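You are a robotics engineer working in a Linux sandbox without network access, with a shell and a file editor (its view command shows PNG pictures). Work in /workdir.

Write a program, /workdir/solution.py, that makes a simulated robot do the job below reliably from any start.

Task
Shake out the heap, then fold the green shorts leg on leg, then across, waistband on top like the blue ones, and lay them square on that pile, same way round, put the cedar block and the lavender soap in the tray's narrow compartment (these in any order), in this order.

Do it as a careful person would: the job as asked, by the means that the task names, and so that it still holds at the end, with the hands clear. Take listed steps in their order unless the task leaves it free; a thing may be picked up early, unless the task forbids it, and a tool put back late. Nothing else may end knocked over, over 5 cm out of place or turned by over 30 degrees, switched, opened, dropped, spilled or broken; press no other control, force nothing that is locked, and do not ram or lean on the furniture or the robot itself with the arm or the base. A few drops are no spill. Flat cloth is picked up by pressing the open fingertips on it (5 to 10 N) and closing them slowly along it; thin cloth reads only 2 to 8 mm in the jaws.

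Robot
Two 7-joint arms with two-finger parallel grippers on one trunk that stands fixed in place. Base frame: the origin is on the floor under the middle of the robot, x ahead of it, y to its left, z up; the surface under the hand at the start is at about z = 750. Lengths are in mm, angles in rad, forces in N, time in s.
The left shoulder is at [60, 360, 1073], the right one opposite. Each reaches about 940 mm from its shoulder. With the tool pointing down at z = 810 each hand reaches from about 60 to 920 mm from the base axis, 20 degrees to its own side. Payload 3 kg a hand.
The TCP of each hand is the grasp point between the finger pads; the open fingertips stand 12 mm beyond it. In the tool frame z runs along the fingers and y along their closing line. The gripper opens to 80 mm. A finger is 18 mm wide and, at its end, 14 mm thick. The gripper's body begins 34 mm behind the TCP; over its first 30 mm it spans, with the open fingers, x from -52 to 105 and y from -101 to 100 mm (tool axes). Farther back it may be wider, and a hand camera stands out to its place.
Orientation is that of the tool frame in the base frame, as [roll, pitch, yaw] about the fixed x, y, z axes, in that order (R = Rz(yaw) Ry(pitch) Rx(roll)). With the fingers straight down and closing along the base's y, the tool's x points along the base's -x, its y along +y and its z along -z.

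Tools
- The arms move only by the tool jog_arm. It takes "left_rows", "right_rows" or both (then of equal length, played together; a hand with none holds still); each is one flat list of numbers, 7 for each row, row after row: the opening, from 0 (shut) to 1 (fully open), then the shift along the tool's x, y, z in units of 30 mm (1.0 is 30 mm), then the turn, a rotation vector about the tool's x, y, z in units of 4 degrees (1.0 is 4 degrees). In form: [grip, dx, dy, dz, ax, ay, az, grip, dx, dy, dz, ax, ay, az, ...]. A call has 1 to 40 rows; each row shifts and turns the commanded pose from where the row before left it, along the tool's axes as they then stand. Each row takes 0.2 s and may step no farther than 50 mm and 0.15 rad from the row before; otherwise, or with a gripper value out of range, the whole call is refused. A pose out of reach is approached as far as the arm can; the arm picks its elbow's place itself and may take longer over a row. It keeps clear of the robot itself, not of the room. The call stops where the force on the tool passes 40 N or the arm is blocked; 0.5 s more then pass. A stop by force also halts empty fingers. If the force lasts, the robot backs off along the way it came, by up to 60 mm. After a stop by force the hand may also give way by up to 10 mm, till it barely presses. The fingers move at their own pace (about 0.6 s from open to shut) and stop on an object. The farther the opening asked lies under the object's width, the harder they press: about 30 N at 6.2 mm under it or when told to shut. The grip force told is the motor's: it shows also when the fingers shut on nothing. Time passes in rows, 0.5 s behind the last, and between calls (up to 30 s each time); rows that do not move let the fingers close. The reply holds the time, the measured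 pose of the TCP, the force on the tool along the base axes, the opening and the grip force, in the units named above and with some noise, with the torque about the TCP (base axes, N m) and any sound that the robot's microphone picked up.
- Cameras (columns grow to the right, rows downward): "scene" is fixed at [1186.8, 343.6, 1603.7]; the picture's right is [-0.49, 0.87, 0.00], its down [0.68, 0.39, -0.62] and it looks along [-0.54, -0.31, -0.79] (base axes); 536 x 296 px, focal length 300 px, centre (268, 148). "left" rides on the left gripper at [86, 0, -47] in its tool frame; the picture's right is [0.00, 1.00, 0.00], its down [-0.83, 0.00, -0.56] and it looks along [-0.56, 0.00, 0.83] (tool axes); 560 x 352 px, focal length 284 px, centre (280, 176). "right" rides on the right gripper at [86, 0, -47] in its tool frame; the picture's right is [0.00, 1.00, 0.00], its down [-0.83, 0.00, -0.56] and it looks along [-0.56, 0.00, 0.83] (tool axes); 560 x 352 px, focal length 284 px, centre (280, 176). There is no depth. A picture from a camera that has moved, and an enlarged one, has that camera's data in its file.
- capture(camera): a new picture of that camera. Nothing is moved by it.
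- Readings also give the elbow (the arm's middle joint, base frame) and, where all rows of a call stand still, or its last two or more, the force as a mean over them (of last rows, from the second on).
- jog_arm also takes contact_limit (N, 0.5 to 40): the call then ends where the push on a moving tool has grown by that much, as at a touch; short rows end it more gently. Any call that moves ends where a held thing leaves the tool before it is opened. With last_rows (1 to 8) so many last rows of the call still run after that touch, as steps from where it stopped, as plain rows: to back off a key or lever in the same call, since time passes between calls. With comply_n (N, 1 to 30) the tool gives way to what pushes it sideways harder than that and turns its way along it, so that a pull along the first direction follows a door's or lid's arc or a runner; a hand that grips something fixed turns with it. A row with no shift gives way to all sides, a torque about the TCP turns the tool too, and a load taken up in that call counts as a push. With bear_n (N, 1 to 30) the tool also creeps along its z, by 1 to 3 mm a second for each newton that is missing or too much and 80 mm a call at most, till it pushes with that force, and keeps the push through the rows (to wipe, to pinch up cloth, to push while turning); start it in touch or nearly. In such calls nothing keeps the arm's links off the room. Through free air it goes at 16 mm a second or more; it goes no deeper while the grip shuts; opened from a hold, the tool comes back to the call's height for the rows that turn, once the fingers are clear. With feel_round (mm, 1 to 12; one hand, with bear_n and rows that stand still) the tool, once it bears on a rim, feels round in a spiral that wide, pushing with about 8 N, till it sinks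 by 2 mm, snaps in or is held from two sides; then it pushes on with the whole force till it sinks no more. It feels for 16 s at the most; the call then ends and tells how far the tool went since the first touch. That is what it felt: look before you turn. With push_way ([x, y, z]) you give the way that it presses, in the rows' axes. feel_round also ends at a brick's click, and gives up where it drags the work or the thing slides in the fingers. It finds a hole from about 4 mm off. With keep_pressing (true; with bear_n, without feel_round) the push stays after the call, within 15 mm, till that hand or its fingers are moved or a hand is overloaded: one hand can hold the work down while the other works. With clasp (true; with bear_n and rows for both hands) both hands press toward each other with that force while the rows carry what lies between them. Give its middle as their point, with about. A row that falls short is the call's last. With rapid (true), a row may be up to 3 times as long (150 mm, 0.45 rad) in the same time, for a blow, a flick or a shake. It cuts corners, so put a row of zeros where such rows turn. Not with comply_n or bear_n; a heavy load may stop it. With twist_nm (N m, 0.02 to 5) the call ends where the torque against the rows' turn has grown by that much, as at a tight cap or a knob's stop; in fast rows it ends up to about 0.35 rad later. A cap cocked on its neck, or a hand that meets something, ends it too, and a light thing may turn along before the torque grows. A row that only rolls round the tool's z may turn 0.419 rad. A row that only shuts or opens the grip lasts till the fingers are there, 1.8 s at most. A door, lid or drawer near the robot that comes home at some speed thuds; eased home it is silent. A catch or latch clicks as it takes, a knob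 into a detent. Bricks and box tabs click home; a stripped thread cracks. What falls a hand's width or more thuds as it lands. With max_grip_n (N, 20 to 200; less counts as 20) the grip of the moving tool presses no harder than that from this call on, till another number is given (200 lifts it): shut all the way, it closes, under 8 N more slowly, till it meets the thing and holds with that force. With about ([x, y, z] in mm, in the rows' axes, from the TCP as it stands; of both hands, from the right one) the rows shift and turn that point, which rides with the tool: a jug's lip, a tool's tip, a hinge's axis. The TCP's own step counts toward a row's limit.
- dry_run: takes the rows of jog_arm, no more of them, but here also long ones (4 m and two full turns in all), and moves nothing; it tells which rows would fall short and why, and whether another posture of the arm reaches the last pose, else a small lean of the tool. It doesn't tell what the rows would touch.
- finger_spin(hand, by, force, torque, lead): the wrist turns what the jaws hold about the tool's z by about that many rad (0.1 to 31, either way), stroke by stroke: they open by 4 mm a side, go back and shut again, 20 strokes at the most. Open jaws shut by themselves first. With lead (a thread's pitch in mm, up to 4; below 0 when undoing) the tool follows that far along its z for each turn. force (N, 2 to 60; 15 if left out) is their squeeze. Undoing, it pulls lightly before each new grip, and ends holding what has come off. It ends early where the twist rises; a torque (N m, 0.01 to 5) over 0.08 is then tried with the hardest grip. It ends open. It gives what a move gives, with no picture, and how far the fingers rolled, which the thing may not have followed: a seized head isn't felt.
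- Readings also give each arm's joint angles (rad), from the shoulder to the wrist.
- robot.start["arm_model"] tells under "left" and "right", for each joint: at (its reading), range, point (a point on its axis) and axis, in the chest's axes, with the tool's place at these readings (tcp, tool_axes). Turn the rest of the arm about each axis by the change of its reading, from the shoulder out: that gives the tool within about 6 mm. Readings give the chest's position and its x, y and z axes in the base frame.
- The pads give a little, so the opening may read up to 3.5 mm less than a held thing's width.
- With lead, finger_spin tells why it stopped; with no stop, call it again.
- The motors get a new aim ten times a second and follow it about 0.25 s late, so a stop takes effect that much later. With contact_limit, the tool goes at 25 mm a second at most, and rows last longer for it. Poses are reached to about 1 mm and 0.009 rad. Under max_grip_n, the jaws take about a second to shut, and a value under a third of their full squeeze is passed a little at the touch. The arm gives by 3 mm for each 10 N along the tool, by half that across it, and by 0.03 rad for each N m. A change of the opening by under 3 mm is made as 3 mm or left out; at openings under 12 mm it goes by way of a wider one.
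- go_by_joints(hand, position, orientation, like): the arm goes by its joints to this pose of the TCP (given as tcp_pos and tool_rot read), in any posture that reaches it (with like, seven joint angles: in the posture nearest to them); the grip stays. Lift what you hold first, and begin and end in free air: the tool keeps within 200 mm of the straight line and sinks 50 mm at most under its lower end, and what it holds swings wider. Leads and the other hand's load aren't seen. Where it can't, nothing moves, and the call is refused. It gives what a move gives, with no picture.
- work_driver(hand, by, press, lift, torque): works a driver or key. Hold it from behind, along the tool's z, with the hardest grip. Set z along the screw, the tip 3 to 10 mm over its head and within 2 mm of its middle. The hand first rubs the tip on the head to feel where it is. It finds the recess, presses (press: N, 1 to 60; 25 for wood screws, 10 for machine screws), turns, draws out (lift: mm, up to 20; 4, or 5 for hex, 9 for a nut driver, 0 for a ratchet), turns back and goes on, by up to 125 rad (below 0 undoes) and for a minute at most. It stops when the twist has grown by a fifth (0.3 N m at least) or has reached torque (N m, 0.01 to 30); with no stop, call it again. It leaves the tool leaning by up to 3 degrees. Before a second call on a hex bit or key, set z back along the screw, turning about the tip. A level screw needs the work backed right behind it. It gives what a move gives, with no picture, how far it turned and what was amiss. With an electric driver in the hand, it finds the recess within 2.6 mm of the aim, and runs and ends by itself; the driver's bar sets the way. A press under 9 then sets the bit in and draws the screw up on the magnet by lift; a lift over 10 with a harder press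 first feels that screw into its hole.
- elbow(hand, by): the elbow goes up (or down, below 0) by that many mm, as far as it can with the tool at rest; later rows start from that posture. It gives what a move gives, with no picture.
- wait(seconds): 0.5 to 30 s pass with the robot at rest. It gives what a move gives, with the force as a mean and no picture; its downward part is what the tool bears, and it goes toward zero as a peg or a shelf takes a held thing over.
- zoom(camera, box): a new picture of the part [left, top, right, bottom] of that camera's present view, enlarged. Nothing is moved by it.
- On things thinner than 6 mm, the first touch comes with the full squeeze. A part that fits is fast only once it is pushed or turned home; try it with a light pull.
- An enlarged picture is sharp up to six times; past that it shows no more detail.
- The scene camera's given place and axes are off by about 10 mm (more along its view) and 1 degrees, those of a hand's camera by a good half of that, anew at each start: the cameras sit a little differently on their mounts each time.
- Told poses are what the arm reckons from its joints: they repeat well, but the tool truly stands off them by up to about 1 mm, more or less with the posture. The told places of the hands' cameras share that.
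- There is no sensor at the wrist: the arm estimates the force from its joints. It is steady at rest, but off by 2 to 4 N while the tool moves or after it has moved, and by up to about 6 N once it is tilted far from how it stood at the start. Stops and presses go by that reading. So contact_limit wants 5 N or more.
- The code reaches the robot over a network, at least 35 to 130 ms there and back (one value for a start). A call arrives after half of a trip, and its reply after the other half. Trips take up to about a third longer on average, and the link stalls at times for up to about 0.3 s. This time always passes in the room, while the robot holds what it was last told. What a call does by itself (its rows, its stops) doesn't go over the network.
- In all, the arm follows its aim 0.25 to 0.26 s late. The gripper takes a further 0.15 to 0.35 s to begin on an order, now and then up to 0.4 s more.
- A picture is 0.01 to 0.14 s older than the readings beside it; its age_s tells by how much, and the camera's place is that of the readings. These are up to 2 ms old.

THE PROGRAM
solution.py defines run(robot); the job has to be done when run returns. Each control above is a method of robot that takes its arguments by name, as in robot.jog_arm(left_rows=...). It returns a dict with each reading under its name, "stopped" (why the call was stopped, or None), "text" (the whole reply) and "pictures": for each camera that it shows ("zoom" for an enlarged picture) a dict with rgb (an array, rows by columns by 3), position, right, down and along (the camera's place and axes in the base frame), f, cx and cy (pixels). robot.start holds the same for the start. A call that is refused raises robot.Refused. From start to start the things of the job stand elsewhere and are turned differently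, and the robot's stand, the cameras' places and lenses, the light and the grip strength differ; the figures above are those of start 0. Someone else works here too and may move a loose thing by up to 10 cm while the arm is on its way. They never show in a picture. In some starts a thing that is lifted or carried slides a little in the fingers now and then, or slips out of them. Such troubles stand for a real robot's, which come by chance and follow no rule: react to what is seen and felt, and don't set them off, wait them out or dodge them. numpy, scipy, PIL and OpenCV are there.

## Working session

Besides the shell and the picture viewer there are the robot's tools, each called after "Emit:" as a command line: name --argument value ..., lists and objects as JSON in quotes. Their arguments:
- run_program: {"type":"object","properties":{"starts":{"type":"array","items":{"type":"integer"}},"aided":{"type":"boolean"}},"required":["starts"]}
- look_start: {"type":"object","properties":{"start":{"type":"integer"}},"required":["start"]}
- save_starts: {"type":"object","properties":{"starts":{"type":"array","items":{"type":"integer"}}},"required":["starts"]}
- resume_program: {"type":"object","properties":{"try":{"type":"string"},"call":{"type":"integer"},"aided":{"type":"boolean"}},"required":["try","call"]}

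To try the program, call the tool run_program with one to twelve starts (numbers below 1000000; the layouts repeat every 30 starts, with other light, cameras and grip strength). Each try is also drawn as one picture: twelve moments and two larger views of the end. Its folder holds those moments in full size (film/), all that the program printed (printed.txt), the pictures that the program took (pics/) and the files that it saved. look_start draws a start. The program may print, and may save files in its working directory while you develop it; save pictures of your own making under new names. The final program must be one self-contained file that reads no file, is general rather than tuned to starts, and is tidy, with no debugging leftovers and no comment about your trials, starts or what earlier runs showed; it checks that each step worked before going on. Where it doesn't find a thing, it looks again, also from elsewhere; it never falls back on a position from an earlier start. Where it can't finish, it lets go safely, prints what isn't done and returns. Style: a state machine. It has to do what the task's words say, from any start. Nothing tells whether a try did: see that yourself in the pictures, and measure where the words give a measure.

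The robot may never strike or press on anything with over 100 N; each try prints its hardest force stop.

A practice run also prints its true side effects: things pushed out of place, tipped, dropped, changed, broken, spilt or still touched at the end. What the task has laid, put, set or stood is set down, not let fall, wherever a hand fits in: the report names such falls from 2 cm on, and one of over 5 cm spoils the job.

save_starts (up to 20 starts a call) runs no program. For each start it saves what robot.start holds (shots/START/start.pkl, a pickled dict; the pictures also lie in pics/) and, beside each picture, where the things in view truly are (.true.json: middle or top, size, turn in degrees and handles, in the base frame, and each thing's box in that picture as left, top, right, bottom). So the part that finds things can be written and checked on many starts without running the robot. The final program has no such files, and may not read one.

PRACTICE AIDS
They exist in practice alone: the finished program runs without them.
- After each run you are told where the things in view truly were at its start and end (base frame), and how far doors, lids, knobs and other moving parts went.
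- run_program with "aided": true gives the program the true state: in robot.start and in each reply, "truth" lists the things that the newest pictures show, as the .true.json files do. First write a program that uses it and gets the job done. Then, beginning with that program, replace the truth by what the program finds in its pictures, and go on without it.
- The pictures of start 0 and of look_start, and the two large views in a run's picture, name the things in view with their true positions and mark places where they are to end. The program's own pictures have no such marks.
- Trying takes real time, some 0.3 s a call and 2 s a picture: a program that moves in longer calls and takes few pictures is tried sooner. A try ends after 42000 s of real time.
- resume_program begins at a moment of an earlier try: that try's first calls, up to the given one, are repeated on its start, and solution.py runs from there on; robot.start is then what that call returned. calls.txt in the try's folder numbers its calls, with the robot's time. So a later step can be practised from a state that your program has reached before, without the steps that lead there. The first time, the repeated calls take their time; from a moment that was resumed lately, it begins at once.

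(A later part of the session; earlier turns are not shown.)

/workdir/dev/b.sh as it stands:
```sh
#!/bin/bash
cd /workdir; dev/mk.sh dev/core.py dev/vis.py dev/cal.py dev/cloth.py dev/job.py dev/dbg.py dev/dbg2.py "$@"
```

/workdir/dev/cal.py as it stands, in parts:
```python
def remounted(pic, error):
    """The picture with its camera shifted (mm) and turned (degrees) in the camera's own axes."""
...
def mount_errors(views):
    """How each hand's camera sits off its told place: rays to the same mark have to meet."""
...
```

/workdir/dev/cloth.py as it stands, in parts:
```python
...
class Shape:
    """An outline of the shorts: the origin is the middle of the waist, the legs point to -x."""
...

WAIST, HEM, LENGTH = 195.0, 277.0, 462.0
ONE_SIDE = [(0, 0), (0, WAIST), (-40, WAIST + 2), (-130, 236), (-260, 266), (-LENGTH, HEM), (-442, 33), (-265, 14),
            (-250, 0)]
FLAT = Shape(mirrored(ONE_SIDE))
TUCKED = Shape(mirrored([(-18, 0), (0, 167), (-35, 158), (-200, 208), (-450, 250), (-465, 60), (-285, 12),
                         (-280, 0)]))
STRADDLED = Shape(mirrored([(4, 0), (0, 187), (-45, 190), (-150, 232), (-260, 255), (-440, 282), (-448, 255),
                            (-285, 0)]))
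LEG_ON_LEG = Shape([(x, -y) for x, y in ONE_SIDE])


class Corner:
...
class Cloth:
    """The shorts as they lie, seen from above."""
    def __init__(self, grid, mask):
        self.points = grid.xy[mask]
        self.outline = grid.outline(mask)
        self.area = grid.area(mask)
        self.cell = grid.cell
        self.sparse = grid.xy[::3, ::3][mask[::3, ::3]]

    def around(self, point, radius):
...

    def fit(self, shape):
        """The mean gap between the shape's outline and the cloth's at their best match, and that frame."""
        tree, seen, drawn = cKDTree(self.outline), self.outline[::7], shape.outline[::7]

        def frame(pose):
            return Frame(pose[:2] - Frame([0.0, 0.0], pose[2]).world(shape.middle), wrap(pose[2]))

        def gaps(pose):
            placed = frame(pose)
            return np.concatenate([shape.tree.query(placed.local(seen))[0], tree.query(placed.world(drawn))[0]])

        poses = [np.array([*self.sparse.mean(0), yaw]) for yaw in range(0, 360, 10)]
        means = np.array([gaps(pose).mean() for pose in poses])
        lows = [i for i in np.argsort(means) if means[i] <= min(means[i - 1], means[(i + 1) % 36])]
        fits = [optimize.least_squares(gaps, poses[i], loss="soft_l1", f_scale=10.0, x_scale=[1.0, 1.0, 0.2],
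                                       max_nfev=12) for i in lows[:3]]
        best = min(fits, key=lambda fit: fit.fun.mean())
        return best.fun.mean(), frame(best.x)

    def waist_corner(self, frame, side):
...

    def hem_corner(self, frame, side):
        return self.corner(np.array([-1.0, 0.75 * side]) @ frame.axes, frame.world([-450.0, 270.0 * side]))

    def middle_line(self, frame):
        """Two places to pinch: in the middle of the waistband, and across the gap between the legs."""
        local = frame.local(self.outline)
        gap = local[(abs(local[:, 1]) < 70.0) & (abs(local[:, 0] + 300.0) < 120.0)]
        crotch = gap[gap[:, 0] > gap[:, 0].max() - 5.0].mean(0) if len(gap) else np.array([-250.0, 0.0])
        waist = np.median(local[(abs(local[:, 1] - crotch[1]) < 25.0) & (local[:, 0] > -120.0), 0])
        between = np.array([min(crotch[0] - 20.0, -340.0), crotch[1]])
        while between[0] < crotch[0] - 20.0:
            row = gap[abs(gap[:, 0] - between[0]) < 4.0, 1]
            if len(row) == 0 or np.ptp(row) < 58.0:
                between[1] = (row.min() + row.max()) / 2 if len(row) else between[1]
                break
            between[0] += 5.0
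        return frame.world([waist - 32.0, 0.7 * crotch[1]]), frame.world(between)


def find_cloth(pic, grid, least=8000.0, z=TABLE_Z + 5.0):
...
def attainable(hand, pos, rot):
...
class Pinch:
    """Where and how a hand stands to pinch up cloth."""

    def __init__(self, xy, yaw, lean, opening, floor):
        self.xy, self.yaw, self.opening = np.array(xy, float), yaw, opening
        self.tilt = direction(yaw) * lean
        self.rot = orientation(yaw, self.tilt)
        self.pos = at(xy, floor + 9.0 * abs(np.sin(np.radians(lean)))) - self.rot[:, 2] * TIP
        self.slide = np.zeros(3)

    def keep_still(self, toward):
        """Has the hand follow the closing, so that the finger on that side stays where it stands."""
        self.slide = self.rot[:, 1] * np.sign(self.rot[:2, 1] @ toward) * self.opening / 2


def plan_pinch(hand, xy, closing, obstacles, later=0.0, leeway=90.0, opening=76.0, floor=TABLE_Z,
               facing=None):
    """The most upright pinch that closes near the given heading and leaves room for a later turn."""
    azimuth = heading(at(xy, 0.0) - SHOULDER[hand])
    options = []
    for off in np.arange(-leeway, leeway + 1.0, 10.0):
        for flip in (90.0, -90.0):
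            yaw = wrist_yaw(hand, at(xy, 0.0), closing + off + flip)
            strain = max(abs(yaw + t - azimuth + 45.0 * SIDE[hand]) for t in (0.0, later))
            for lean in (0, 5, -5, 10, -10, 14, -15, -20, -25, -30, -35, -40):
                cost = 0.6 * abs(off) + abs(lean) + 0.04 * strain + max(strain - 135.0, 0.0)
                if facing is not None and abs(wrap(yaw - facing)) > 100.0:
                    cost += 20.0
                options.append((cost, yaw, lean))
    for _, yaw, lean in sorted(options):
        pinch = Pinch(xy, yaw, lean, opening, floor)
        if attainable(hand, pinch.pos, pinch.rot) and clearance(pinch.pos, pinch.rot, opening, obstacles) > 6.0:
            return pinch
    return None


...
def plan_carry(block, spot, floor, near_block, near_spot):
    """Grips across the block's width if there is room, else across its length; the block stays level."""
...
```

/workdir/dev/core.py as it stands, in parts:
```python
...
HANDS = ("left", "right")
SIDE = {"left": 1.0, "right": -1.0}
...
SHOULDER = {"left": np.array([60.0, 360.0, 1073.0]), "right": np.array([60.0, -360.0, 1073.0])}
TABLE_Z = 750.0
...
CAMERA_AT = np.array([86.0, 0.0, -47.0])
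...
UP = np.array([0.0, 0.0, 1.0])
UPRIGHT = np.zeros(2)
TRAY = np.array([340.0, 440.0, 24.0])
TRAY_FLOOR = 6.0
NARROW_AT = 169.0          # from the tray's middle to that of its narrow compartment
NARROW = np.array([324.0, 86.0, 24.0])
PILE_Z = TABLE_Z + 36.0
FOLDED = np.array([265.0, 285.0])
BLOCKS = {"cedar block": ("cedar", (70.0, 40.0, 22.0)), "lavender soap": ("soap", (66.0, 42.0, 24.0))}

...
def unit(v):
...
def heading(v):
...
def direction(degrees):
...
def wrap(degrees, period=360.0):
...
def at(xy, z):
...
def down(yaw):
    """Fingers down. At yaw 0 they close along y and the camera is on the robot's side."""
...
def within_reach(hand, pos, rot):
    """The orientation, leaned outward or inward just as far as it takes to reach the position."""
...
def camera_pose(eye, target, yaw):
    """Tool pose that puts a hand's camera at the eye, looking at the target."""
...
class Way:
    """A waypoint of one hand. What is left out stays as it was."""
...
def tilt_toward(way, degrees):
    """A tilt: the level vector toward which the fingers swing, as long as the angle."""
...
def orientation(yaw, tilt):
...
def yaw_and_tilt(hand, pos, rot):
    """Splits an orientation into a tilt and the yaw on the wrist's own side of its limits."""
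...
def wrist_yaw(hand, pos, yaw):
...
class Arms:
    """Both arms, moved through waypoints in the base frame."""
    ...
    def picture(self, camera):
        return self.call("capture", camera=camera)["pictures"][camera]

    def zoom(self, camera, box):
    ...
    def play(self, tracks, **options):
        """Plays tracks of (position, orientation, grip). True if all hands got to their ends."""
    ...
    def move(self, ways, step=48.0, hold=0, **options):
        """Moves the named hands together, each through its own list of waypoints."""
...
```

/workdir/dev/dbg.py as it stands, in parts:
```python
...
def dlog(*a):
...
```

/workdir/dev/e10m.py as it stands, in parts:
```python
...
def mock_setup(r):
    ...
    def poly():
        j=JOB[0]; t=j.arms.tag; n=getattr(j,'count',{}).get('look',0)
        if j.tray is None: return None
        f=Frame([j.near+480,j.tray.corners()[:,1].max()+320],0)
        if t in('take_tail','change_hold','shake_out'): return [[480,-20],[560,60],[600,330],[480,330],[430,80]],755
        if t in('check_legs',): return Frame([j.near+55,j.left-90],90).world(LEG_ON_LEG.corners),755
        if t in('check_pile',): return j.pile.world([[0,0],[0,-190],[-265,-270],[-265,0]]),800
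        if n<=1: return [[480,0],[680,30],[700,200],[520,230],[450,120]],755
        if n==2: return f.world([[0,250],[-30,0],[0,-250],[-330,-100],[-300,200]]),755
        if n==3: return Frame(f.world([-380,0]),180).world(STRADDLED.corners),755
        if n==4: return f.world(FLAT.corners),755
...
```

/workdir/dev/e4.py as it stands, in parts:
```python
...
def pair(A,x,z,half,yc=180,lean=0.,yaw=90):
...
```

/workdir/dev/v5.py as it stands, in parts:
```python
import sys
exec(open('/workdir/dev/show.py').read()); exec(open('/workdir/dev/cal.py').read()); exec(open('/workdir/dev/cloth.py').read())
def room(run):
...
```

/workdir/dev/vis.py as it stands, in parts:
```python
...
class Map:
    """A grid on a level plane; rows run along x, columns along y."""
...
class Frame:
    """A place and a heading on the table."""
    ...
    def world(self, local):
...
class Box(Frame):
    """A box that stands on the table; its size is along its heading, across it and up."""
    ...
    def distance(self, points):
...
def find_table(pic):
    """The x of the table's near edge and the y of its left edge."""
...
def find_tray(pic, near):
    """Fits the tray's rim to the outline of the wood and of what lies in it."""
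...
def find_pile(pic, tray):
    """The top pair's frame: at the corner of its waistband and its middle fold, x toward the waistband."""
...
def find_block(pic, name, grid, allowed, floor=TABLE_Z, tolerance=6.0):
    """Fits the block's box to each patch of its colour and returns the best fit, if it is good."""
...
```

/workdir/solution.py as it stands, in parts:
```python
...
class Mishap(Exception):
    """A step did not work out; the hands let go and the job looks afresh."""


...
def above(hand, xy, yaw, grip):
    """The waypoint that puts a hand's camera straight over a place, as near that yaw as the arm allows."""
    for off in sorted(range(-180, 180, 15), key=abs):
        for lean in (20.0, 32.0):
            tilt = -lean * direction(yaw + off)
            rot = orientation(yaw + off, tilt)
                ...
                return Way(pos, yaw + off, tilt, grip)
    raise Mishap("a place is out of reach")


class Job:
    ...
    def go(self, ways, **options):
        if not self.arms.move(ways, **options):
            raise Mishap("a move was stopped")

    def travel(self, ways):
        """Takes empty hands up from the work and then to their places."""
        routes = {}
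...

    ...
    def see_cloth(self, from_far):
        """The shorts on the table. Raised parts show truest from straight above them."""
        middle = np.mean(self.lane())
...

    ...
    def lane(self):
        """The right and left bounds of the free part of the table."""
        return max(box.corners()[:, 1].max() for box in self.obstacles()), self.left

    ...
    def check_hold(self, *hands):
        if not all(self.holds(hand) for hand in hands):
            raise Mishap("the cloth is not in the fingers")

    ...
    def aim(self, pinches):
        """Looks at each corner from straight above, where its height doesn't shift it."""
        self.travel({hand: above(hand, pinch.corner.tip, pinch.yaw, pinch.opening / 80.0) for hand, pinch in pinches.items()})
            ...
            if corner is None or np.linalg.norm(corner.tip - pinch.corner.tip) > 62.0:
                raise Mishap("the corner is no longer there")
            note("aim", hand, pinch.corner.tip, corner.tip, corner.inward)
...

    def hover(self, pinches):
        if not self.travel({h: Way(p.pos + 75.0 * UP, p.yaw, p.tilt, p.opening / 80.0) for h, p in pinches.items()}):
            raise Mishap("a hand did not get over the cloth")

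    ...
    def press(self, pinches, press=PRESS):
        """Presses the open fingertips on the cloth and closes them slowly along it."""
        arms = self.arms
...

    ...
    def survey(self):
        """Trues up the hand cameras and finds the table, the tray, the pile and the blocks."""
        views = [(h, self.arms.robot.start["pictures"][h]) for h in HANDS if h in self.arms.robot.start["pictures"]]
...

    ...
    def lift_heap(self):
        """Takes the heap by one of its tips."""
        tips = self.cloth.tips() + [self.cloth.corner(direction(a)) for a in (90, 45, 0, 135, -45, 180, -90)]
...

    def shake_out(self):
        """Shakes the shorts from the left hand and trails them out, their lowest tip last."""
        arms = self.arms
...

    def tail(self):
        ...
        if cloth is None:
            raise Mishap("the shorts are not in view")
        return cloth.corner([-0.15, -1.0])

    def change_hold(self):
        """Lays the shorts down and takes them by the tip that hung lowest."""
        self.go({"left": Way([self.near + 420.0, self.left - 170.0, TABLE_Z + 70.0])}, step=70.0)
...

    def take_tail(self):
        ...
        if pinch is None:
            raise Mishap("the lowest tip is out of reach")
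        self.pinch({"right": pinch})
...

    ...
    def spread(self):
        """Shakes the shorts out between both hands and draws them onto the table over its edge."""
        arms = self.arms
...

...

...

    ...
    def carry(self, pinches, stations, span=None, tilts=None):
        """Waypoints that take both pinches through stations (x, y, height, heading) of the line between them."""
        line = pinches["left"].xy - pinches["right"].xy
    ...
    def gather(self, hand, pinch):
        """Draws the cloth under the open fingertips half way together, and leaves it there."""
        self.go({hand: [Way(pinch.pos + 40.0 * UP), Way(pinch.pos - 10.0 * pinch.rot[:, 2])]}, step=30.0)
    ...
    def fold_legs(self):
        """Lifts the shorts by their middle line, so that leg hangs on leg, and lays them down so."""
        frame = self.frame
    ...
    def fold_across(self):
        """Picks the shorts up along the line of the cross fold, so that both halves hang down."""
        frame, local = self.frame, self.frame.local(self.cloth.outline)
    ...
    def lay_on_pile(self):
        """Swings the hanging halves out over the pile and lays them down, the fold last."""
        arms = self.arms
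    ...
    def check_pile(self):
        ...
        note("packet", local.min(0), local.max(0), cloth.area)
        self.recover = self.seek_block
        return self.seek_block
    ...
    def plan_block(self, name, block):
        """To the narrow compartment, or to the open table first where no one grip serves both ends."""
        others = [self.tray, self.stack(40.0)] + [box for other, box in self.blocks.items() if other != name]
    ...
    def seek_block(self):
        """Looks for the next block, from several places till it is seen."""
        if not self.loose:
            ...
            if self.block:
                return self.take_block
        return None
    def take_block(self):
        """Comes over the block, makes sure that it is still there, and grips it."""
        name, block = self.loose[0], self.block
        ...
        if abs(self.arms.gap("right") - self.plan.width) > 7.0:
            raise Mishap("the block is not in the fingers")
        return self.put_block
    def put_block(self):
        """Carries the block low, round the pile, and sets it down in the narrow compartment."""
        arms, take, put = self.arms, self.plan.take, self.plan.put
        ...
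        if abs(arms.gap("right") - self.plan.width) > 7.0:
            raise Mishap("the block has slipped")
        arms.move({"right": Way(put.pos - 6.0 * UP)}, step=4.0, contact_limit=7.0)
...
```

```bash
cd /workdir; cp dev/job.py dev/job_old.py; cp dev/cloth.py dev/cloth_old.py
python3 - <<'E'
import re
p='/workdir/dev/cloth.py'; s=open(p).read()
s=s.replace('''        self.slide = np.zeros(3)

    def keep_still(self, toward):
        """Has the hand follow the closing, so that the finger on that side stays where it stands."""
        self.slide = self.rot[:, 1] * np.sign(self.rot[:2, 1] @ toward) * self.opening / 2
''','''        self.corner, self.later = None, later
''')
s=s.replace('''    """Where and how a hand stands to pinch up cloth."""

    def __init__(self, xy, yaw, lean, opening, floor):''','''    """Where and how a hand stands to pinch up cloth, and by how much it is to turn later."""

    def __init__(self, xy, yaw, lean, opening, floor, later):''')
s=s.replace("pinch = Pinch(xy, yaw, lean, opening, floor)","pinch = Pinch(xy, yaw, lean, opening, floor, later)")
s=s.replace('''LEG_ON_LEG = Shape([(x, -y) for x, y in ONE_SIDE])
''','''LEG_ON_LEG = Shape([(x, -y) for x, y in ONE_SIDE])
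PACKET = Shape([(0, 0), (0, -192), (-40, -194), (-72, -210), (-72, -286), (-268, -274), (-268, 0)])
''')
s=s.replace('''    def hem_corner(self, frame, side):
        return self.corner(np.array([-1.0, 0.75 * side]) @ frame.axes, frame.world([-450.0, 270.0 * side]))

''','')
s=s.replace('''        self.cell = grid.cell
''','''        self.cell = grid.cell
        self.middle = grid.xy.reshape(-1, 2)[np.argmax(ndimage.distance_transform_edt(mask))]
''')
s=s.replace('''    def fit(self, shape):''','''    def spans(self, first, second):
        """Whether the cloth fills the straight line between two corners."""
        line = np.linspace(first.tip + 15.0 * first.inward, second.tip + 15.0 * second.inward, 20)
        return cKDTree(self.sparse).query(line)[0].max() < 12.0

    def fit(self, shape):''')
s=s.replace('''    def middle_line(self, frame):''','''    def cross_line(self, frame):
        """The two edges of the shorts, lying leg on leg, at the line of the cross fold."""
        local = frame.local(self.outline)
        waist = np.median(local[(local[:, 0] > -90.0) & (abs(local[:, 1] + WAIST / 2) < 60.0), 0])
        band = local[abs(local[:, 0] - waist + FOLD_AT - 8.0) < 14.0, 1]
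        return {hand: np.array([waist - FOLD_AT, np.median(band[(band + 100.0) * SIDE[hand] > 0])]) for hand in HANDS}

    def middle_line(self, frame):''')
s=s.replace('''WAIST, HEM, LENGTH = 195.0, 277.0, 462.0
''','''WAIST, HEM, LENGTH = 195.0, 277.0, 462.0
FOLD_AT = 261.0            # from the waist to the cross fold
''')
open(p,'w').write(s)
E
cat > dev/job.py <<'E'


# ---------------------------------------------------------------- the job

# Views are (eye, target, yaw) of a hand's camera.
SURVEY = [{"left": ([600, 300, 1200], [600, 0, 750], -90), "right": ([600, -520, 1150], [600, -280, 750], 90)},
          {"left": ([720, 130, 1180], [560, 20, 750], -180), "right": ([740, -330, 1150], [580, -330, 750], 180)},
          {"left": ([380, 190, 1330], [600, 190, 750], 0), "right": ([470, -340, 1200], [580, -340, 750], 0)}]
OVERVIEW = SURVEY[-1]
SIDE_VIEW = ([480, -400, 950], [480, 0, 950], 90)
TAIL_VIEW = ([520, -230, 1130], [520, 60, 750], 90)
BLOCK_VIEWS = [(380, 120, 1080), (330, 300, 1150), (330, -60, 1150), (200, 130, 1080)]
BLOCK_SPOTS = {"cedar block": -45.0, "lavender soap": 75.0}

BITE = 30.0                # how far inside a corner the fingers pinch
INSET = 18.0               # the same for an edge
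PRESS = 7.0
WIDEST = {"waist": 345.0, "seam": 450.0, "hems": 500.0, "ends": 500.0}
STRETCH = {"waist": 16.0, "seam": -8.0, "hems": -8.0, "ends": -8.0}
DRAW_IN = [(460, 320), (420, 275), (320, 170), (200, 70), (100, 45), (80, 28)]
SWING = [(-76, 307), (41, 318), (157, 328), (146, 230), (143, 117), (92, 93), (61, 69), (31, 46), (0, 24)]
FOLD_REST = np.array([-250.0, -138.0])     # in the pile's frame, the point between the hands as they let go
NEAT = 22.0                # how far an edge or a size of the folded shorts may be off the pile's
PATIENCE = {"survey": 4, "look": 45, "seek_block": 14, "take_block": 20}
FOLDINGS = 4


class Mishap(Exception):
    """A step did not work out; the hands let go and the job looks afresh."""


def view(hand, eye, target, yaw):
    pos, rot = camera_pose(np.array(eye, float), target, yaw)
    own, tilt = yaw_and_tilt(hand, pos, rot)
    return Way(pos, yaw + wrap(own - yaw), tilt, 1.0)


def above(hand, xy, yaw, grip):
    """The waypoint that puts a hand's camera straight over a place, as near that yaw as the arm allows."""
    for off in sorted(range(-180, 180, 15), key=abs):
        for lean in (20.0, 32.0):
            tilt = -lean * direction(yaw + off)
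            rot = orientation(yaw + off, tilt)
            pos = at(xy, TABLE_Z + 240.0) - rot @ CAMERA_AT
            if attainable(hand, pos, rot) and abs(wrist_yaw(hand, pos, yaw + off) - yaw - off) < 1.0:
                return Way(pos, yaw + off, tilt, grip)
    raise Mishap("a place is out of reach")


def apart(pair):
    return np.linalg.norm(pair[0].tip - pair[1].tip)


class Job:
    """A state machine: each state is a method that returns the next one, or None at the end."""

    def __init__(self, robot):
        self.arms = Arms(robot)
        self.visits = Counter()
        self.recover = self.survey
        self.mount = {hand: np.zeros(6) for hand in HANDS}
        self.near = self.left = self.tray = self.pile = None
        self.blocks = {}
        self.cloth = self.pinches = self.hold = self.yaws = None
        self.lays = ["heap"]           # by what hold the shorts were laid down, each time
        self.held = []                 # where the hands last let go of them
        self.missed = []               # tips at which the heap was pinched
        self.misses = self.shakes = 0
        self.span = self.length = 0.0
        self.neat = False
        self.loose = list(BLOCKS)
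        self.block = self.carry = None

    def run(self):
        state = self.survey
        while state:
            name = state.__name__
            self.visits[name] += 1
            if self.visits[name] > PATIENCE.get(name, 100):
                break
            state = self.step(state)
        self.report()

    def step(self, state):
        try:
            return state()
        except (Mishap, self.arms.robot.Refused):
            return self.recover

    def report(self):
        undone = [f"put the {name} in the narrow compartment" for name in self.loose]
        if not self.neat:
            undone.insert(0, "fold the green shorts and lay them square on the pile")
        if not self.visits["shake_out"]:
            undone.insert(0, "shake out the heap")
        print("Not done: " + "; ".join(undone) + "." if undone else "The job is done.")

    # ------------------------------------------------------------ moving and seeing

    def go(self, ways, **options):
        if not self.arms.move(ways, **options):
            raise Mishap("a move was stopped")

    def travel(self, ways):
        """Takes empty hands up from the work and then to their places."""
        routes = {}
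        for hand, way in ways.items():
            pos = self.arms.aim[hand][0]
            routes[hand] = [Way(at(pos, max(pos[2], TABLE_Z + 125.0))), way]
        if all(np.allclose(route[0].pos, self.arms.aim[h][0]) for h, route in routes.items()):
            routes = {h: route[1:] for h, route in routes.items()}
        return self.arms.move(routes, step=100.0)

    def overview(self):
        self.travel({hand: view(hand, *OVERVIEW[hand]) for hand in HANDS})

    def see(self, hand):
        return remounted(self.arms.picture(hand), self.mount[hand])

    def see_cloth(self, from_far):
        """The shorts on the table. Raised parts show truest from straight above them."""
        middle = np.mean(self.lane())
        far = ([self.near + 400.0, middle, 1330.0], [self.near + 205.0, middle, TABLE_Z], -180.0)
        for eye in (far, OVERVIEW["left"]) if from_far else (OVERVIEW["left"], far):
            self.travel({"left": view("left", *eye), "right": view("right", *OVERVIEW["right"])})
            pic = self.see("left")
            self.note_blocks(pic)
            self.cloth = find_cloth(pic, self.table_map())
            if self.cloth:
                return self.cloth
        self.cloth = self.see_packet()
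        return self.cloth

    def see_packet(self):
        x, y = self.tray.origin
        return find_cloth(self.see("right"), Map(x - 260, x + 260, y - 320, y + 320, 1.5), 20000.0, PILE_Z + 15.0)

    def see_pile(self, pic):
        tray = find_tray(pic, self.near)
        pile = tray and find_pile(pic, tray)
        if pile:
            self.tray, self.pile = tray, pile
        return bool(pile)

    def note_blocks(self, pic):
        grid = self.block_map()
        allowed = self.tray.distance(grid.xy) > 2.0
        seen = {name: find_block(pic, name, grid, allowed) for name in self.loose}
        self.blocks.update({name: block for name, block in seen.items() if block})
        return seen

    def see_block(self, pic, name):
        """The block as the picture shows it, on the table or in the narrow compartment."""
        grid = self.block_map()
        return (self.note_blocks(pic).get(name)
                or find_block(pic, name, grid, self.narrow().distance(grid.xy) < 12.0, TABLE_Z + TRAY_FLOOR))

    # ------------------------------------------------------------ the room

    def narrow(self):
        return Box(self.tray.world([0.0, NARROW_AT]), self.tray.yaw, NARROW)

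    def stowed(self, block):
        return block is not None and self.narrow().distance(block.corners()).max() < 5.0

    def stack(self, height, margin=20.0):
        return Box(self.pile.world(-FOLDED / 2), self.pile.yaw, [*FOLDED + margin, PILE_Z + height - TABLE_Z])

    def obstacles(self):
        return [self.tray, self.stack(4.0, 0.0), *self.blocks.values()]

    def lane(self):
        """The right and left bounds of the free part of the table."""
        return max(box.corners()[:, 1].max() for box in self.obstacles()), self.left

    def table_map(self):
        return Map(self.near - 60.0, self.near + 720.0, self.tray.origin[1] - 150.0, self.left + 80.0, 2.0)

    def block_map(self):
        return Map(self.near + 10.0, self.near + 640.0, -700.0, 300.0, 1.5)

    # ------------------------------------------------------------ handling cloth

    def holds(self, hand):
        return self.arms.grip[hand] == 0.0 and self.arms.gap(hand) > 0.8

    def check_hold(self, *hands):
        if not all(self.holds(hand) for hand in hands):
            raise Mishap("the cloth is not in the fingers")

    def pinch_corner(self, hand, corner, later=0.0):
        xy = corner.tip + BITE * corner.inward
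        if xy[0] < self.near + 22.0 or xy[1] > self.left - 22.0:
            return None
        pinch = plan_pinch(hand, xy, heading(corner.inward) + 90.0, self.obstacles(), later)
        if pinch:
            pinch.corner = corner
        return pinch

    def choose(self, pinches, hold):
        """Takes on a pair of pinches as the next hold, if both hands can make theirs."""
        if not all(pinches.values()):
            return False
        self.pinches, self.hold = pinches, hold
        return True

    def choose_corners(self, corners, hold):
        """Shares two corners out to the hands."""
        corners = sorted(corners, key=lambda c: -c.tip[1] - 0.2 * c.tip[0])
        for order in (corners, corners[::-1]) if apart(corners) > 290.0 else ():
            across = heading(order[1].tip - order[0].tip)
            if abs(wrap(across + 90.0)) > 115.0:
                continue
            pinches = {}
            for hand, corner, toward in zip(HANDS, order, (across, across + 180.0)):
                later = wrap(-90.0 - across) - 45.0 * SIDE[hand] - wrap(heading(corner.inward) - toward)
                pinches[hand] = self.pinch_corner(hand, corner, later)
            if self.choose(pinches, hold):
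                return True
        return False

    def choose_waist(self, frame):
        return self.choose_corners([self.cloth.waist_corner(frame, side) for side in (1, -1)], "waist")

    def choose_tips(self, hold):
        """The tip that hung free and one that was held: the hems lie farthest apart, a side seam lies straight."""
        tips = self.cloth.tips()
        pairs = [(a, b) for i, a in enumerate(tips) for b in tips[:i]
                 if max(min(np.linalg.norm(c.tip - xy) for xy in self.held) for c in (a, b)) > 150.0]
        pairs = sorted((pair for pair in pairs if apart(pair) > 400.0), key=apart, reverse=True)
        if hold == "seam":
            pairs = [pair for pair in pairs if apart(pair) < 530.0 and self.cloth.spans(*pair)]
        return any(self.choose_corners(pair, hold) for pair in pairs[:3])

    def choose_middle_line(self, frame):
        places = zip(HANDS, self.cloth.middle_line(frame), (180.0, 0.0))
        return self.choose({hand: plan_pinch(hand, xy, frame.yaw + 90.0, self.obstacles(), 90.0, 0.0, 80.0,
                                             facing=facing) for hand, xy, facing in places}, "legs")

    def choose_cross_line(self, frame):
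        return self.choose({hand: plan_pinch(hand, frame.world(edge - [0.0, INSET * SIDE[hand]]), frame.yaw,
                                             self.obstacles(), leeway=0.0, facing=frame.yaw - 90.0 * SIDE[hand])
                            for hand, edge in self.cloth.cross_line(frame).items()}, "fold")

    def aim(self, pinches):
        """Looks at each corner from straight above, where its height doesn't shift it."""
        self.travel({h: above(h, p.corner.tip, p.yaw, p.opening / 80.0) for h, p in pinches.items()})
        better = {}
        for hand, pinch in pinches.items():
            x, y = pinch.corner.tip
            cloth = find_cloth(self.see(hand), Map(x - 130, x + 130, y - 130, y + 130, 1.5), 1500.0)
            corner = cloth and cloth.corner(-pinch.corner.inward, pinch.corner.tip, 60.0)
            if corner is None or np.linalg.norm(corner.tip - pinch.corner.tip) > 62.0:
                raise Mishap("the corner is no longer there")
            corner.inward = unit(corner.inward + pinch.corner.inward)
            better[hand] = self.pinch_corner(hand, corner, pinch.later) or pinch
        return better

    def hover(self, pinches):
        if not self.travel({h: Way(p.pos + 75.0 * UP, p.yaw, p.tilt, p.opening / 80.0) for h, p in pinches.items()}):
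            raise Mishap("a hand did not get over the cloth")

    def press(self, pinches, force=PRESS, settle=3):
        """Presses the open fingertips on the cloth and closes them slowly along it."""
        arms = self.arms
        self.go({h: [Way(p.pos + 40.0 * UP), Way(p.pos - 12.0 * p.rot[:, 2])] for h, p in pinches.items()}, step=30.0)
        arms.play({h: [(*arms.aim[h], p.opening / 80.0 * part) for part in [1.0] * settle + [0.75, 0.5, 0.25, 0.0]]
                   for h, p in pinches.items()}, bear_n=force)
        if arms.last["stopped"]:
            arms.play({h: [(*arms.aim[h], 0.0)] * 2 for h in pinches})
        self.check_hold(*pinches)

    def pinch(self, pinches, **options):
        self.hover(pinches)
        self.press(pinches, **options)

    def gather(self, hand, pinch):
        """Draws the cloth under the open fingertips half way together, and leaves it there."""
        self.go({hand: [Way(pinch.pos + 40.0 * UP), Way(pinch.pos - 10.0 * pinch.rot[:, 2])]}, step=30.0)
        self.arms.play({hand: [(*self.arms.aim[hand], g) for g in (1.0, 1.0, 1.0, 0.8, 0.6, 0.45, 0.45)]}, bear_n=6.0)
        self.go({hand: [Way(pinch.pos + 25.0 * UP), Way(pinch.pos + 50.0 * UP, grip=1.0)]}, step=25.0)

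    def release(self, hands, opening=36.0):
        self.arms.move({hand: Way(grip=opening / 80.0) for hand in hands})

    def shake(self, hands, stroke, times):
        arms = self.arms
        arms.play({h: [(arms.aim[h][0] + stroke * k, arms.aim[h][1], 0.0) for k in (1, 1, 0, 0) * times]
                   for h in hands}, rapid=True)
        self.check_hold(*hands)

    def together(self, stations, tilts=None):
        """Waypoints that take both pinches through stations (x, y, height, heading) of the line between them."""
        line = self.pinches["left"].xy - self.pinches["right"].xy
        half = np.linalg.norm(line) / 2
        return {h: [Way(at(np.array([x, y]) + half * SIDE[h] * direction(yaw), TABLE_Z + height),
                        self.pinches[h].yaw + wrap(yaw - heading(line)), tilts[h] if tilts else UPRIGHT)
                    for x, y, height, yaw in stations] for h in HANDS}

    def lift_off(self, height):
        """Stations that raise both pinches from the table and turn them till the hands are side by side."""
        left, right = (self.pinches[hand].xy for hand in HANDS)
        start = heading(left - right)
        return [(*(left + right) / 2, max(height * rise, 70.0), start + wrap(90.0 - start) * part)
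                for rise, part in ((0.2, 0.0), (0.5, 0.22), (0.8, 0.5), (1.0, 0.75), (1.0, 1.0))]

    def laid(self, hold):
        self.lays.append(hold)
        self.held = [self.arms.pos(hand)[:2] for hand in HANDS]
        self.misses = 0

    def tail(self):
        cloth = find_cloth(self.see("right"), self.table_map())
        if cloth is None:
            raise Mishap("the shorts are not in view")
        return cloth.corner([-0.15, -1.0])

    # ------------------------------------------------------------ states: shaking out

    def survey(self):
        """Trues up the hand cameras and finds the table, the tray, the pile and the blocks."""
        shift = np.array([30.0, -25.0, 30.0]) * (self.visits["survey"] - 1)
        views = [(h, pic) for h, pic in self.arms.robot.start["pictures"].items() if h in HANDS]
        for poses in SURVEY:
            self.travel({h: view(h, eye + shift, target, yaw) for h, (eye, target, yaw) in poses.items()})
            views += [(hand, self.arms.picture(hand)) for hand in HANDS]
        self.mount = mount_errors(views)
        pics = [remounted(pic, self.mount[hand]) for hand, pic in views]
        edges = find_table(pics[-2])
        if edges is None:
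            raise Mishap("the table is not in view")
        self.near, self.left = edges
        if not any(self.see_pile(pic) for pic in pics[::-2]):
            raise Mishap("the tray with its pile is not in view")
        for pic in pics:
            self.note_blocks(pic)
        self.recover = self.let_go
        return self.look

    def look(self):
        """Sees how the shorts lie and picks the hold that takes them furthest."""
        last = self.lays[-1]
        cloth = self.see_cloth(last == "waist")
        if cloth is None:
            return self.survey
        if last == "heap" or self.misses > 1 or cloth.area < 0.4 * FLAT.area:
            return self.lift_heap
        gap, frame = min((cloth.fit(shape) for shape in (FLAT, TUCKED)), key=lambda fit: fit[0])
        if last == "waist" and gap < 20.0 and abs(frame.yaw) < 25.0 and self.choose_middle_line(frame):
            return self.fold_legs
        if last != "waist":
            gap, frame = min((gap, frame), cloth.fit(STRADDLED), key=lambda fit: fit[0])
        if gap < (26.0 if last == "waist" else 21.0) and self.lays[-3:] != ["waist"] * 3 and self.choose_waist(frame):
            return self.take_corners
        if self.lays[-4:].count("hems") < 2 and self.choose_tips("seam" if last == "hems" else "hems"):
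            return self.take_corners
        return self.lift_heap

    def lift_heap(self):
        """Takes the heap by one of its tips."""
        tips = self.cloth.tips() + [self.cloth.corner(direction(a)) for a in (90, 45, 0, 135, -45, 180, -90)]
        tips.sort(key=lambda c: sum(np.linalg.norm(c.tip - old) < 30.0 for old in self.missed))
        for corner in tips:
            pinch = self.pinch_corner("left", corner)
            if pinch:
                self.missed.append(corner.tip)
                self.pinch({"left": pinch})
                self.shakes = 0
                return self.shake_out
        return self.fetch

    def fetch(self):
        """Takes the shorts by their middle, wherever they lie, to bring them back to the open table."""
        xy = self.cloth.middle
        floor = TABLE_Z + 25.0 + max(box.size[2] * (box.distance(xy) < 50.0) for box in self.obstacles())
        for hand in HANDS if xy[1] > 0.0 else HANDS[::-1]:
            pinch = plan_pinch(hand, xy, 90.0, [], floor=floor)
            if pinch:
                self.pinch({hand: pinch}, settle=10)
                self.go({hand: Way(pinch.pos + 100.0 * UP)})
                return self.let_go
        return None

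    def shake_out(self):
        """Shakes the shorts from the left hand and trails them out, their lowest tip last."""
        arms = self.arms
        right, left = self.lane()
        top = np.array([self.near + 150.0, right + 110.0, 1460.0])
        self.laid("heap")
        self.go({"left": [Way(arms.aim["left"][0] + 120.0 * UP), Way(top, -90.0, UPRIGHT)],
                 "right": [Way(), view("right", *SIDE_VIEW)]}, step=75.0)
        self.shake(["left"], -90.0 * UP, 2)
        self.shakes += 1
        self.length = hanging_length(self.see("right"), arms.pos("left"))
        if self.length is None:
            raise Mishap("the shorts do not hang from the hand")
        low = at(top, min(TABLE_Z + self.length + 25.0, top[2]))
        end = np.array([top[0] + 70.0, left - 140.0, max(low[2] - 190.0, TABLE_Z + 100.0)])
        self.go({"left": [Way(low), Way(end)], "right": [Way(), view("right", *TAIL_VIEW)]})
        self.check_hold("left")
        if self.length > 600.0 or self.shakes > 2 or self.shakes > 1 and self.length > 530.0:
            return self.take_tail
        return self.change_hold

    def change_hold(self):
        """Lays the shorts down and takes them by the tip that hung lowest."""
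        self.go({"left": Way([self.near + 420.0, self.left - 170.0, TABLE_Z + 70.0])}, step=70.0)
        self.release(["left"], 60.0)
        pinch = self.pinch_corner("left", self.tail())
        if pinch is None:
            return self.look
        self.travel({"left": Way(at(self.arms.aim["left"][0], TABLE_Z + 220.0)), "right": view("right", *SIDE_VIEW)})
        self.pinch({"left": pinch})
        return self.shake_out

    def take_tail(self):
        """The right hand takes the tip that hung lowest, so that both ends are held."""
        pinch = self.pinch_corner("right", self.tail(), 45.0)
        if pinch is None:
            raise Mishap("the lowest tip is out of reach")
        self.pinch({"right": pinch})
        self.span, self.hold = 0.86 * self.length, "ends"
        self.yaws = {"left": -135.0, "right": pinch.yaw + pinch.later}
        return self.spread

    def take_corners(self):
        pinches = self.aim(self.pinches)
        self.yaws = {hand: pinch.yaw + pinch.later for hand, pinch in pinches.items()}
        self.span = np.linalg.norm(pinches["left"].xy - pinches["right"].xy) - 25.0
        self.pinch(pinches)
        return self.spread

    def spread(self):
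        """Shakes the shorts out between both hands and draws them onto the table over its edge."""
        arms = self.arms
        right, left = self.lane()
        widest = min(WIDEST[self.hold], left - right - 100.0)
        middle = min(max(self.tray.corners()[:, 1].max() + 320.0, right + 45.0 + widest / 2), left - 25.0 - widest / 2)

        def both(span, *points):
            return {h: [Way([self.near + x, middle + span / 2 * SIDE[h], TABLE_Z + z], self.yaws[h], UPRIGHT)
                        for x, z in points] for h in HANDS}

        ways = both(np.clip(self.span, 260.0, widest - 40.0), (190.0, 590.0))
        self.go({h: [Way(arms.aim[h][0] + 90.0 * UP)] + ways[h] for h in HANDS}, step=60.0, hold=2)
        self.check_hold(*HANDS)
        taut = not arms.move(both(widest, (190.0, 590.0)), step=5.0, contact_limit=5.0)
        span = np.linalg.norm(arms.pos("left") - arms.pos("right")) + taut * STRETCH[self.hold]
        self.go(both(span, (190.0, 590.0)))
        self.shake(HANDS, np.array([-100.0, 0.0, 0.0]), 2)
        self.go(both(span, (-60.0, 580.0)), step=35.0, hold=3)
        self.check_hold(*HANDS)
        self.go(both(span, (-55.0, 170.0), (80.0, 60.0), (430.0, 55.0), (458.0, 26.0)))
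        self.check_hold(*HANDS)
        self.laid(self.hold)
        self.release(HANDS)
        return self.look

    def let_go(self):
        """Sets down whatever cloth is still held: where it is, or from the air in the middle of the table."""
        arms = self.arms
        self.misses += 1
        holding = [hand for hand in HANDS if self.holds(hand)]
        if all(arms.pos(hand)[2] < TABLE_Z + 32.0 for hand in holding):
            holding = []
        empty = [hand for hand in HANDS if hand not in holding]
        if empty:
            self.release(empty, 60.0)
            self.travel({h: Way([520.0, 430.0 * SIDE[h], 1150.0], -90.0 * SIDE[h], UPRIGHT) for h in empty})
        if holding:
            shift = [self.near + 230.0, np.mean(self.lane())] - np.mean([arms.pos(h)[:2] for h in holding], 0)
            arms.move({h: [Way(at(arms.pos(h), 1430.0)), Way(at(arms.pos(h)[:2] + shift, 1430.0), tilt=UPRIGHT),
                           Way(at(arms.pos(h)[:2] + shift, TABLE_Z + 80.0))] for h in holding}, step=60.0)
            self.laid("heap")
            self.release(holding, 60.0)
        return self.look

    # ------------------------------------------------------------ states: folding

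    def fold_legs(self):
        """Lifts the shorts by their middle line, so that leg hangs on leg, and lays them down so."""
        self.hover(self.pinches)
        self.lays.append("creased")
        self.gather("right", self.pinches["right"])
        self.press(self.pinches)
        y = self.left - 130.0 - np.linalg.norm(self.pinches["left"].xy - self.pinches["right"].xy) / 2
        self.go(self.together(self.lift_off(340.0)[:-1] + [(self.near + 400.0, y, 350.0, 90.0)]), hold=2)
        self.check_hold(*HANDS)
        self.shake(HANDS, np.array([-70.0, 0.0, 0.0]), 2)
        self.go(self.together([(self.near + x, y, height, 90.0) for x, height in DRAW_IN]), step=40.0)
        self.check_hold(*HANDS)
        self.laid("heap")
        self.release(HANDS)
        return self.check_legs

    def check_legs(self):
        if self.see_cloth(False) is None:
            return self.look
        gap, frame = self.cloth.fit(LEG_ON_LEG)
        return self.fold_across if gap < 13.0 and self.choose_cross_line(frame) else self.lift_heap

    def fold_across(self):
        """Picks the shorts up along the line of the cross fold, so that both halves hang down."""
        self.see_pile(self.see("right"))
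        self.pinch(self.pinches, force=8.0)
        self.go(self.together(self.lift_off(PILE_Z - TABLE_Z + SWING[0][1])), hold=1)
        self.check_hold(*HANDS)
        return self.lay_on_pile

    def lay_on_pile(self):
        """Swings the hanging halves out over the pile and lays them down, the fold last."""
        arms = self.arms
        ready, *swing = [(*self.pile.world(FOLD_REST + [ahead, 0.0]), PILE_Z - TABLE_Z + height, self.pile.yaw + 90.0)
                         for ahead, height in SWING]
        tilts = {"left": tilt_toward(self.pile.origin - SHOULDER["left"][:2], 25.0), "right": np.array([12.0, 0.0])}
        self.go(self.together([ready], tilts), step=30.0, hold=8)
        self.check_hold(*HANDS)
        arms.play({h: [(way.pos, within_reach(h, way.pos, orientation(way.yaw, way.tilt)), 0.0) for way in ways]
                   for h, ways in self.together(swing, tilts).items()}, rapid=True)
        self.release(HANDS, 30.0)
        arms.move({h: Way(arms.aim[h][0] + at(self.pile.axes[0] * -45.0, 35.0)) for h in HANDS}, step=20.0)
        return self.check_pile

    def check_pile(self):
        """Measures the folded shorts against the pile; if they are off, they are folded anew."""
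        self.overview()
        self.cloth = self.see_packet()
        if self.cloth is None:
            return self.look
        local = self.pile.local(self.cloth.outline)
        low, high = local.min(0) - PACKET.corners.min(0), local.max(0) - PACKET.corners.max(0)
        self.neat = abs(np.array([low, high, high - low])).max() < NEAT and self.cloth.fit(PACKET)[0] < 9.0
        if not self.neat and self.visits["check_pile"] < FOLDINGS:
            return self.fetch
        self.recover = self.put_back
        return self.seek_block

    # ------------------------------------------------------------ states: the blocks

    def plan_block(self, name, block):
        """To the narrow compartment, or to the open table first where no one grip serves both ends."""
        others = [self.tray, self.stack(40.0)] + [box for other, box in self.blocks.items() if other != name]
        spot = Frame(self.tray.world([BLOCK_SPOTS[name], NARROW_AT]), self.tray.yaw)
        clear = Frame(self.tray.world([150.0, TRAY[1] / 2 + 150.0]), self.tray.yaw)
        return (plan_carry(block, spot, TRAY_FLOOR, others, [self.stack(48.0)])
                or plan_carry(block, clear, 0.0, others, others))

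    def holds_block(self):
        return self.arms.grip["right"] == 0.0 and self.arms.gap("right") > 15.0

    def set_down(self, pos):
        """Lowers the block till it bears. True if it got down to that place."""
        self.arms.move({"right": Way(pos - 6.0 * UP)}, step=4.0, contact_limit=7.0)
        return self.arms.pos("right")[2] < pos[2] + 9.0

    def seek_block(self):
        """Looks for the next block, from several places till it is seen."""
        if not self.loose:
            return self.check_blocks
        for x, y, z in BLOCK_VIEWS:
            eye = np.array([self.near + x, self.tray.origin[1] + y, z])
            self.travel({"right": view("right", eye, at(eye[:2] + [0.0, 60.0], TABLE_Z), 90.0)})
            self.block = self.see_block(self.see("right"), self.loose[0])
            if self.block:
                return self.take_block
        self.loose.reverse()
        return self.seek_block

    def take_block(self):
        """Comes over the block, makes sure that it is still there, and grips it."""
        arms, name, block = self.arms, self.loose[0], self.block
        if self.stowed(block):
            self.blocks.pop(self.loose.pop(0), None)
            return self.seek_block
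        carry = self.plan_block(name, block)
        if carry:
            self.travel({"right": Way(carry.take.pos + 100.0 * UP, carry.take.yaw, carry.take.tilt, carry.take.grip)})
            self.block = self.see_block(self.see("right"), name)
            if self.block is None:
                return self.seek_block
            if np.linalg.norm(block.origin - self.block.origin) > 8.0:
                return self.take_block
            carry = self.plan_block(name, self.block) or carry
        if carry is None:
            self.loose.reverse()
            return self.seek_block
        self.carry, take = carry, carry.take
        self.go({"right": [Way(take.pos + 95.0 * UP, take.yaw, take.tilt, take.grip), Way(take.pos + 34.0 * UP)]},
                step=30.0)
        arms.move({"right": Way(take.pos)}, step=5.0, contact_limit=8.0)
        if arms.pos("right")[2] > take.pos[2] + 6.0:
            raise Mishap("the fingers came down on something")
        arms.move({"right": Way(grip=0.0)}, hold=1)
        if abs(arms.gap("right") - carry.width) > 7.0:
            raise Mishap("the block is not in the fingers")
        return self.put_block

    def put_block(self):
        """Carries the block low, round the pile, and sets it down in the narrow compartment."""
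        take, put = self.carry.take, self.carry.put
        height = take.pos[2] + 48.0
        start, end = self.tray.local(take.pos), self.tray.local(put.pos)
        beside = max(start[1], end[1], TRAY[1] / 2 + 30.0)
        self.go({"right": [Way(at(take.pos, height)), Way(at(self.tray.world([start[0], beside]), height)),
                           Way(at(self.tray.world([end[0], beside]), height), put.yaw, put.tilt),
                           Way(at(put.pos, height))]}, step=30.0)
        for aside in (0.0, 8.0, -8.0):
            pos = put.pos + at(self.tray.axes[1] * aside, 0.0)
            self.go({"right": [Way(at(self.arms.aim["right"][0], pos[2] + 28.0)), Way(pos + 28.0 * UP)]}, step=30.0)
            if not self.holds_block():
                raise Mishap("the block has slipped")
            if self.set_down(pos):
                self.release(["right"], 80.0 * take.grip)
                self.go({"right": Way(pos + 100.0 * UP)}, step=35.0)
                self.block = self.see_block(self.see("right"), self.loose[0])
                return self.take_block if self.block else self.seek_block
        raise Mishap("the block does not go in")

    def put_back(self):
        """Sets a block that is still in the fingers down where it was taken."""
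        arms = self.arms
        if self.holds_block():
            take, here = self.carry.take, arms.pos("right")
            if np.linalg.norm((here - take.pos)[:2]) > 10.0:
                height = take.pos[2] + 90.0
                arms.move({"right": [Way(at(here, height)), Way(at(take.pos, height), take.yaw, take.tilt),
                                     Way(take.pos + 30.0 * UP)]}, step=30.0)
            self.set_down(take.pos)
        if self.carry and arms.grip["right"] == 0.0:
            self.release(["right"], 80.0 * self.carry.take.grip)
        arms.move({"right": Way(arms.pos("right") + 70.0 * UP)}, step=35.0)
        return self.seek_block

    def check_blocks(self):
        """Sees that both blocks lie in the narrow compartment, and takes the hands clear."""
        middle = self.narrow().origin
        self.travel({"right": view("right", at(middle, 1120.0), at(middle + [0.0, 40.0], TABLE_Z), 90.0)})
        pic = self.see("right")
        self.loose = [name for name in BLOCKS if not self.stowed(self.see_block(pic, name))]
        if self.loose:
            return self.seek_block
        self.overview()
        return None


def run(robot):
    Job(robot).run()
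E
sed -i '1s/^/from collections import Counter\n\n/' dev/core.py; head -5 dev/core.py
cat > dev/dbg2.py <<'E'

def note(*a):
    with np.printoptions(precision=1,suppress=True):
        dlog('  #',*[round(float(x),2) if isinstance(x,float) else x for x in a])
LIMIT=1e9; STOP=lambda job,name:False
def _step(self,state):
    name=state.__name__; self.arms.tag=name
    if STOP(self,name): return None
    if self.arms.last.get('clock',0)>LIMIT and name in('look','fetch'): dlog('TIME'); return None
    try: r=state()
    except (Mishap,self.arms.robot.Refused) as m:
        note('MISHAP',name,m); r=self.recover
    if name in('look','check_legs') and r: note('->',r.__name__,self.hold if r.__name__ in('take_corners',) else '',self.lays[-3:],self.cloth and self.cloth.area)
    if name=='check_pile' and self.cloth:
        l=self.pile.local(self.cloth.outline); note('packet',l.min(0),l.max(0),self.cloth.area,self.neat)
    if name=='survey' and self.pile:
        room=dict(mount={h:self.mount[h].round(3).tolist() for h in HANDS},near=float(self.near),left=float(self.left),tray=[*self.tray.origin.round(1).tolist(),round(float(self.tray.yaw),2)],pile=[*self.pile.origin.round(1).tolist(),round(float(self.pile.yaw),2)],blocks={n:[*b.origin.round(1).tolist(),round(float(b.yaw),1)] for n,b in self.blocks.items()})
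        dlog('ROOM',room); _pickle.dump(room,open('room.pkl','wb'))
    if name=='put_block': note('put',self.block and self.tray.local(self.block.origin))
    return r
Job.step=_step
def _from(self,state):
    while state:
        self.visits[state.__name__]+=1; state=self.step(state)
Job.run_from=_from
_fit=Cloth.fit
def _fitted(self,shape):
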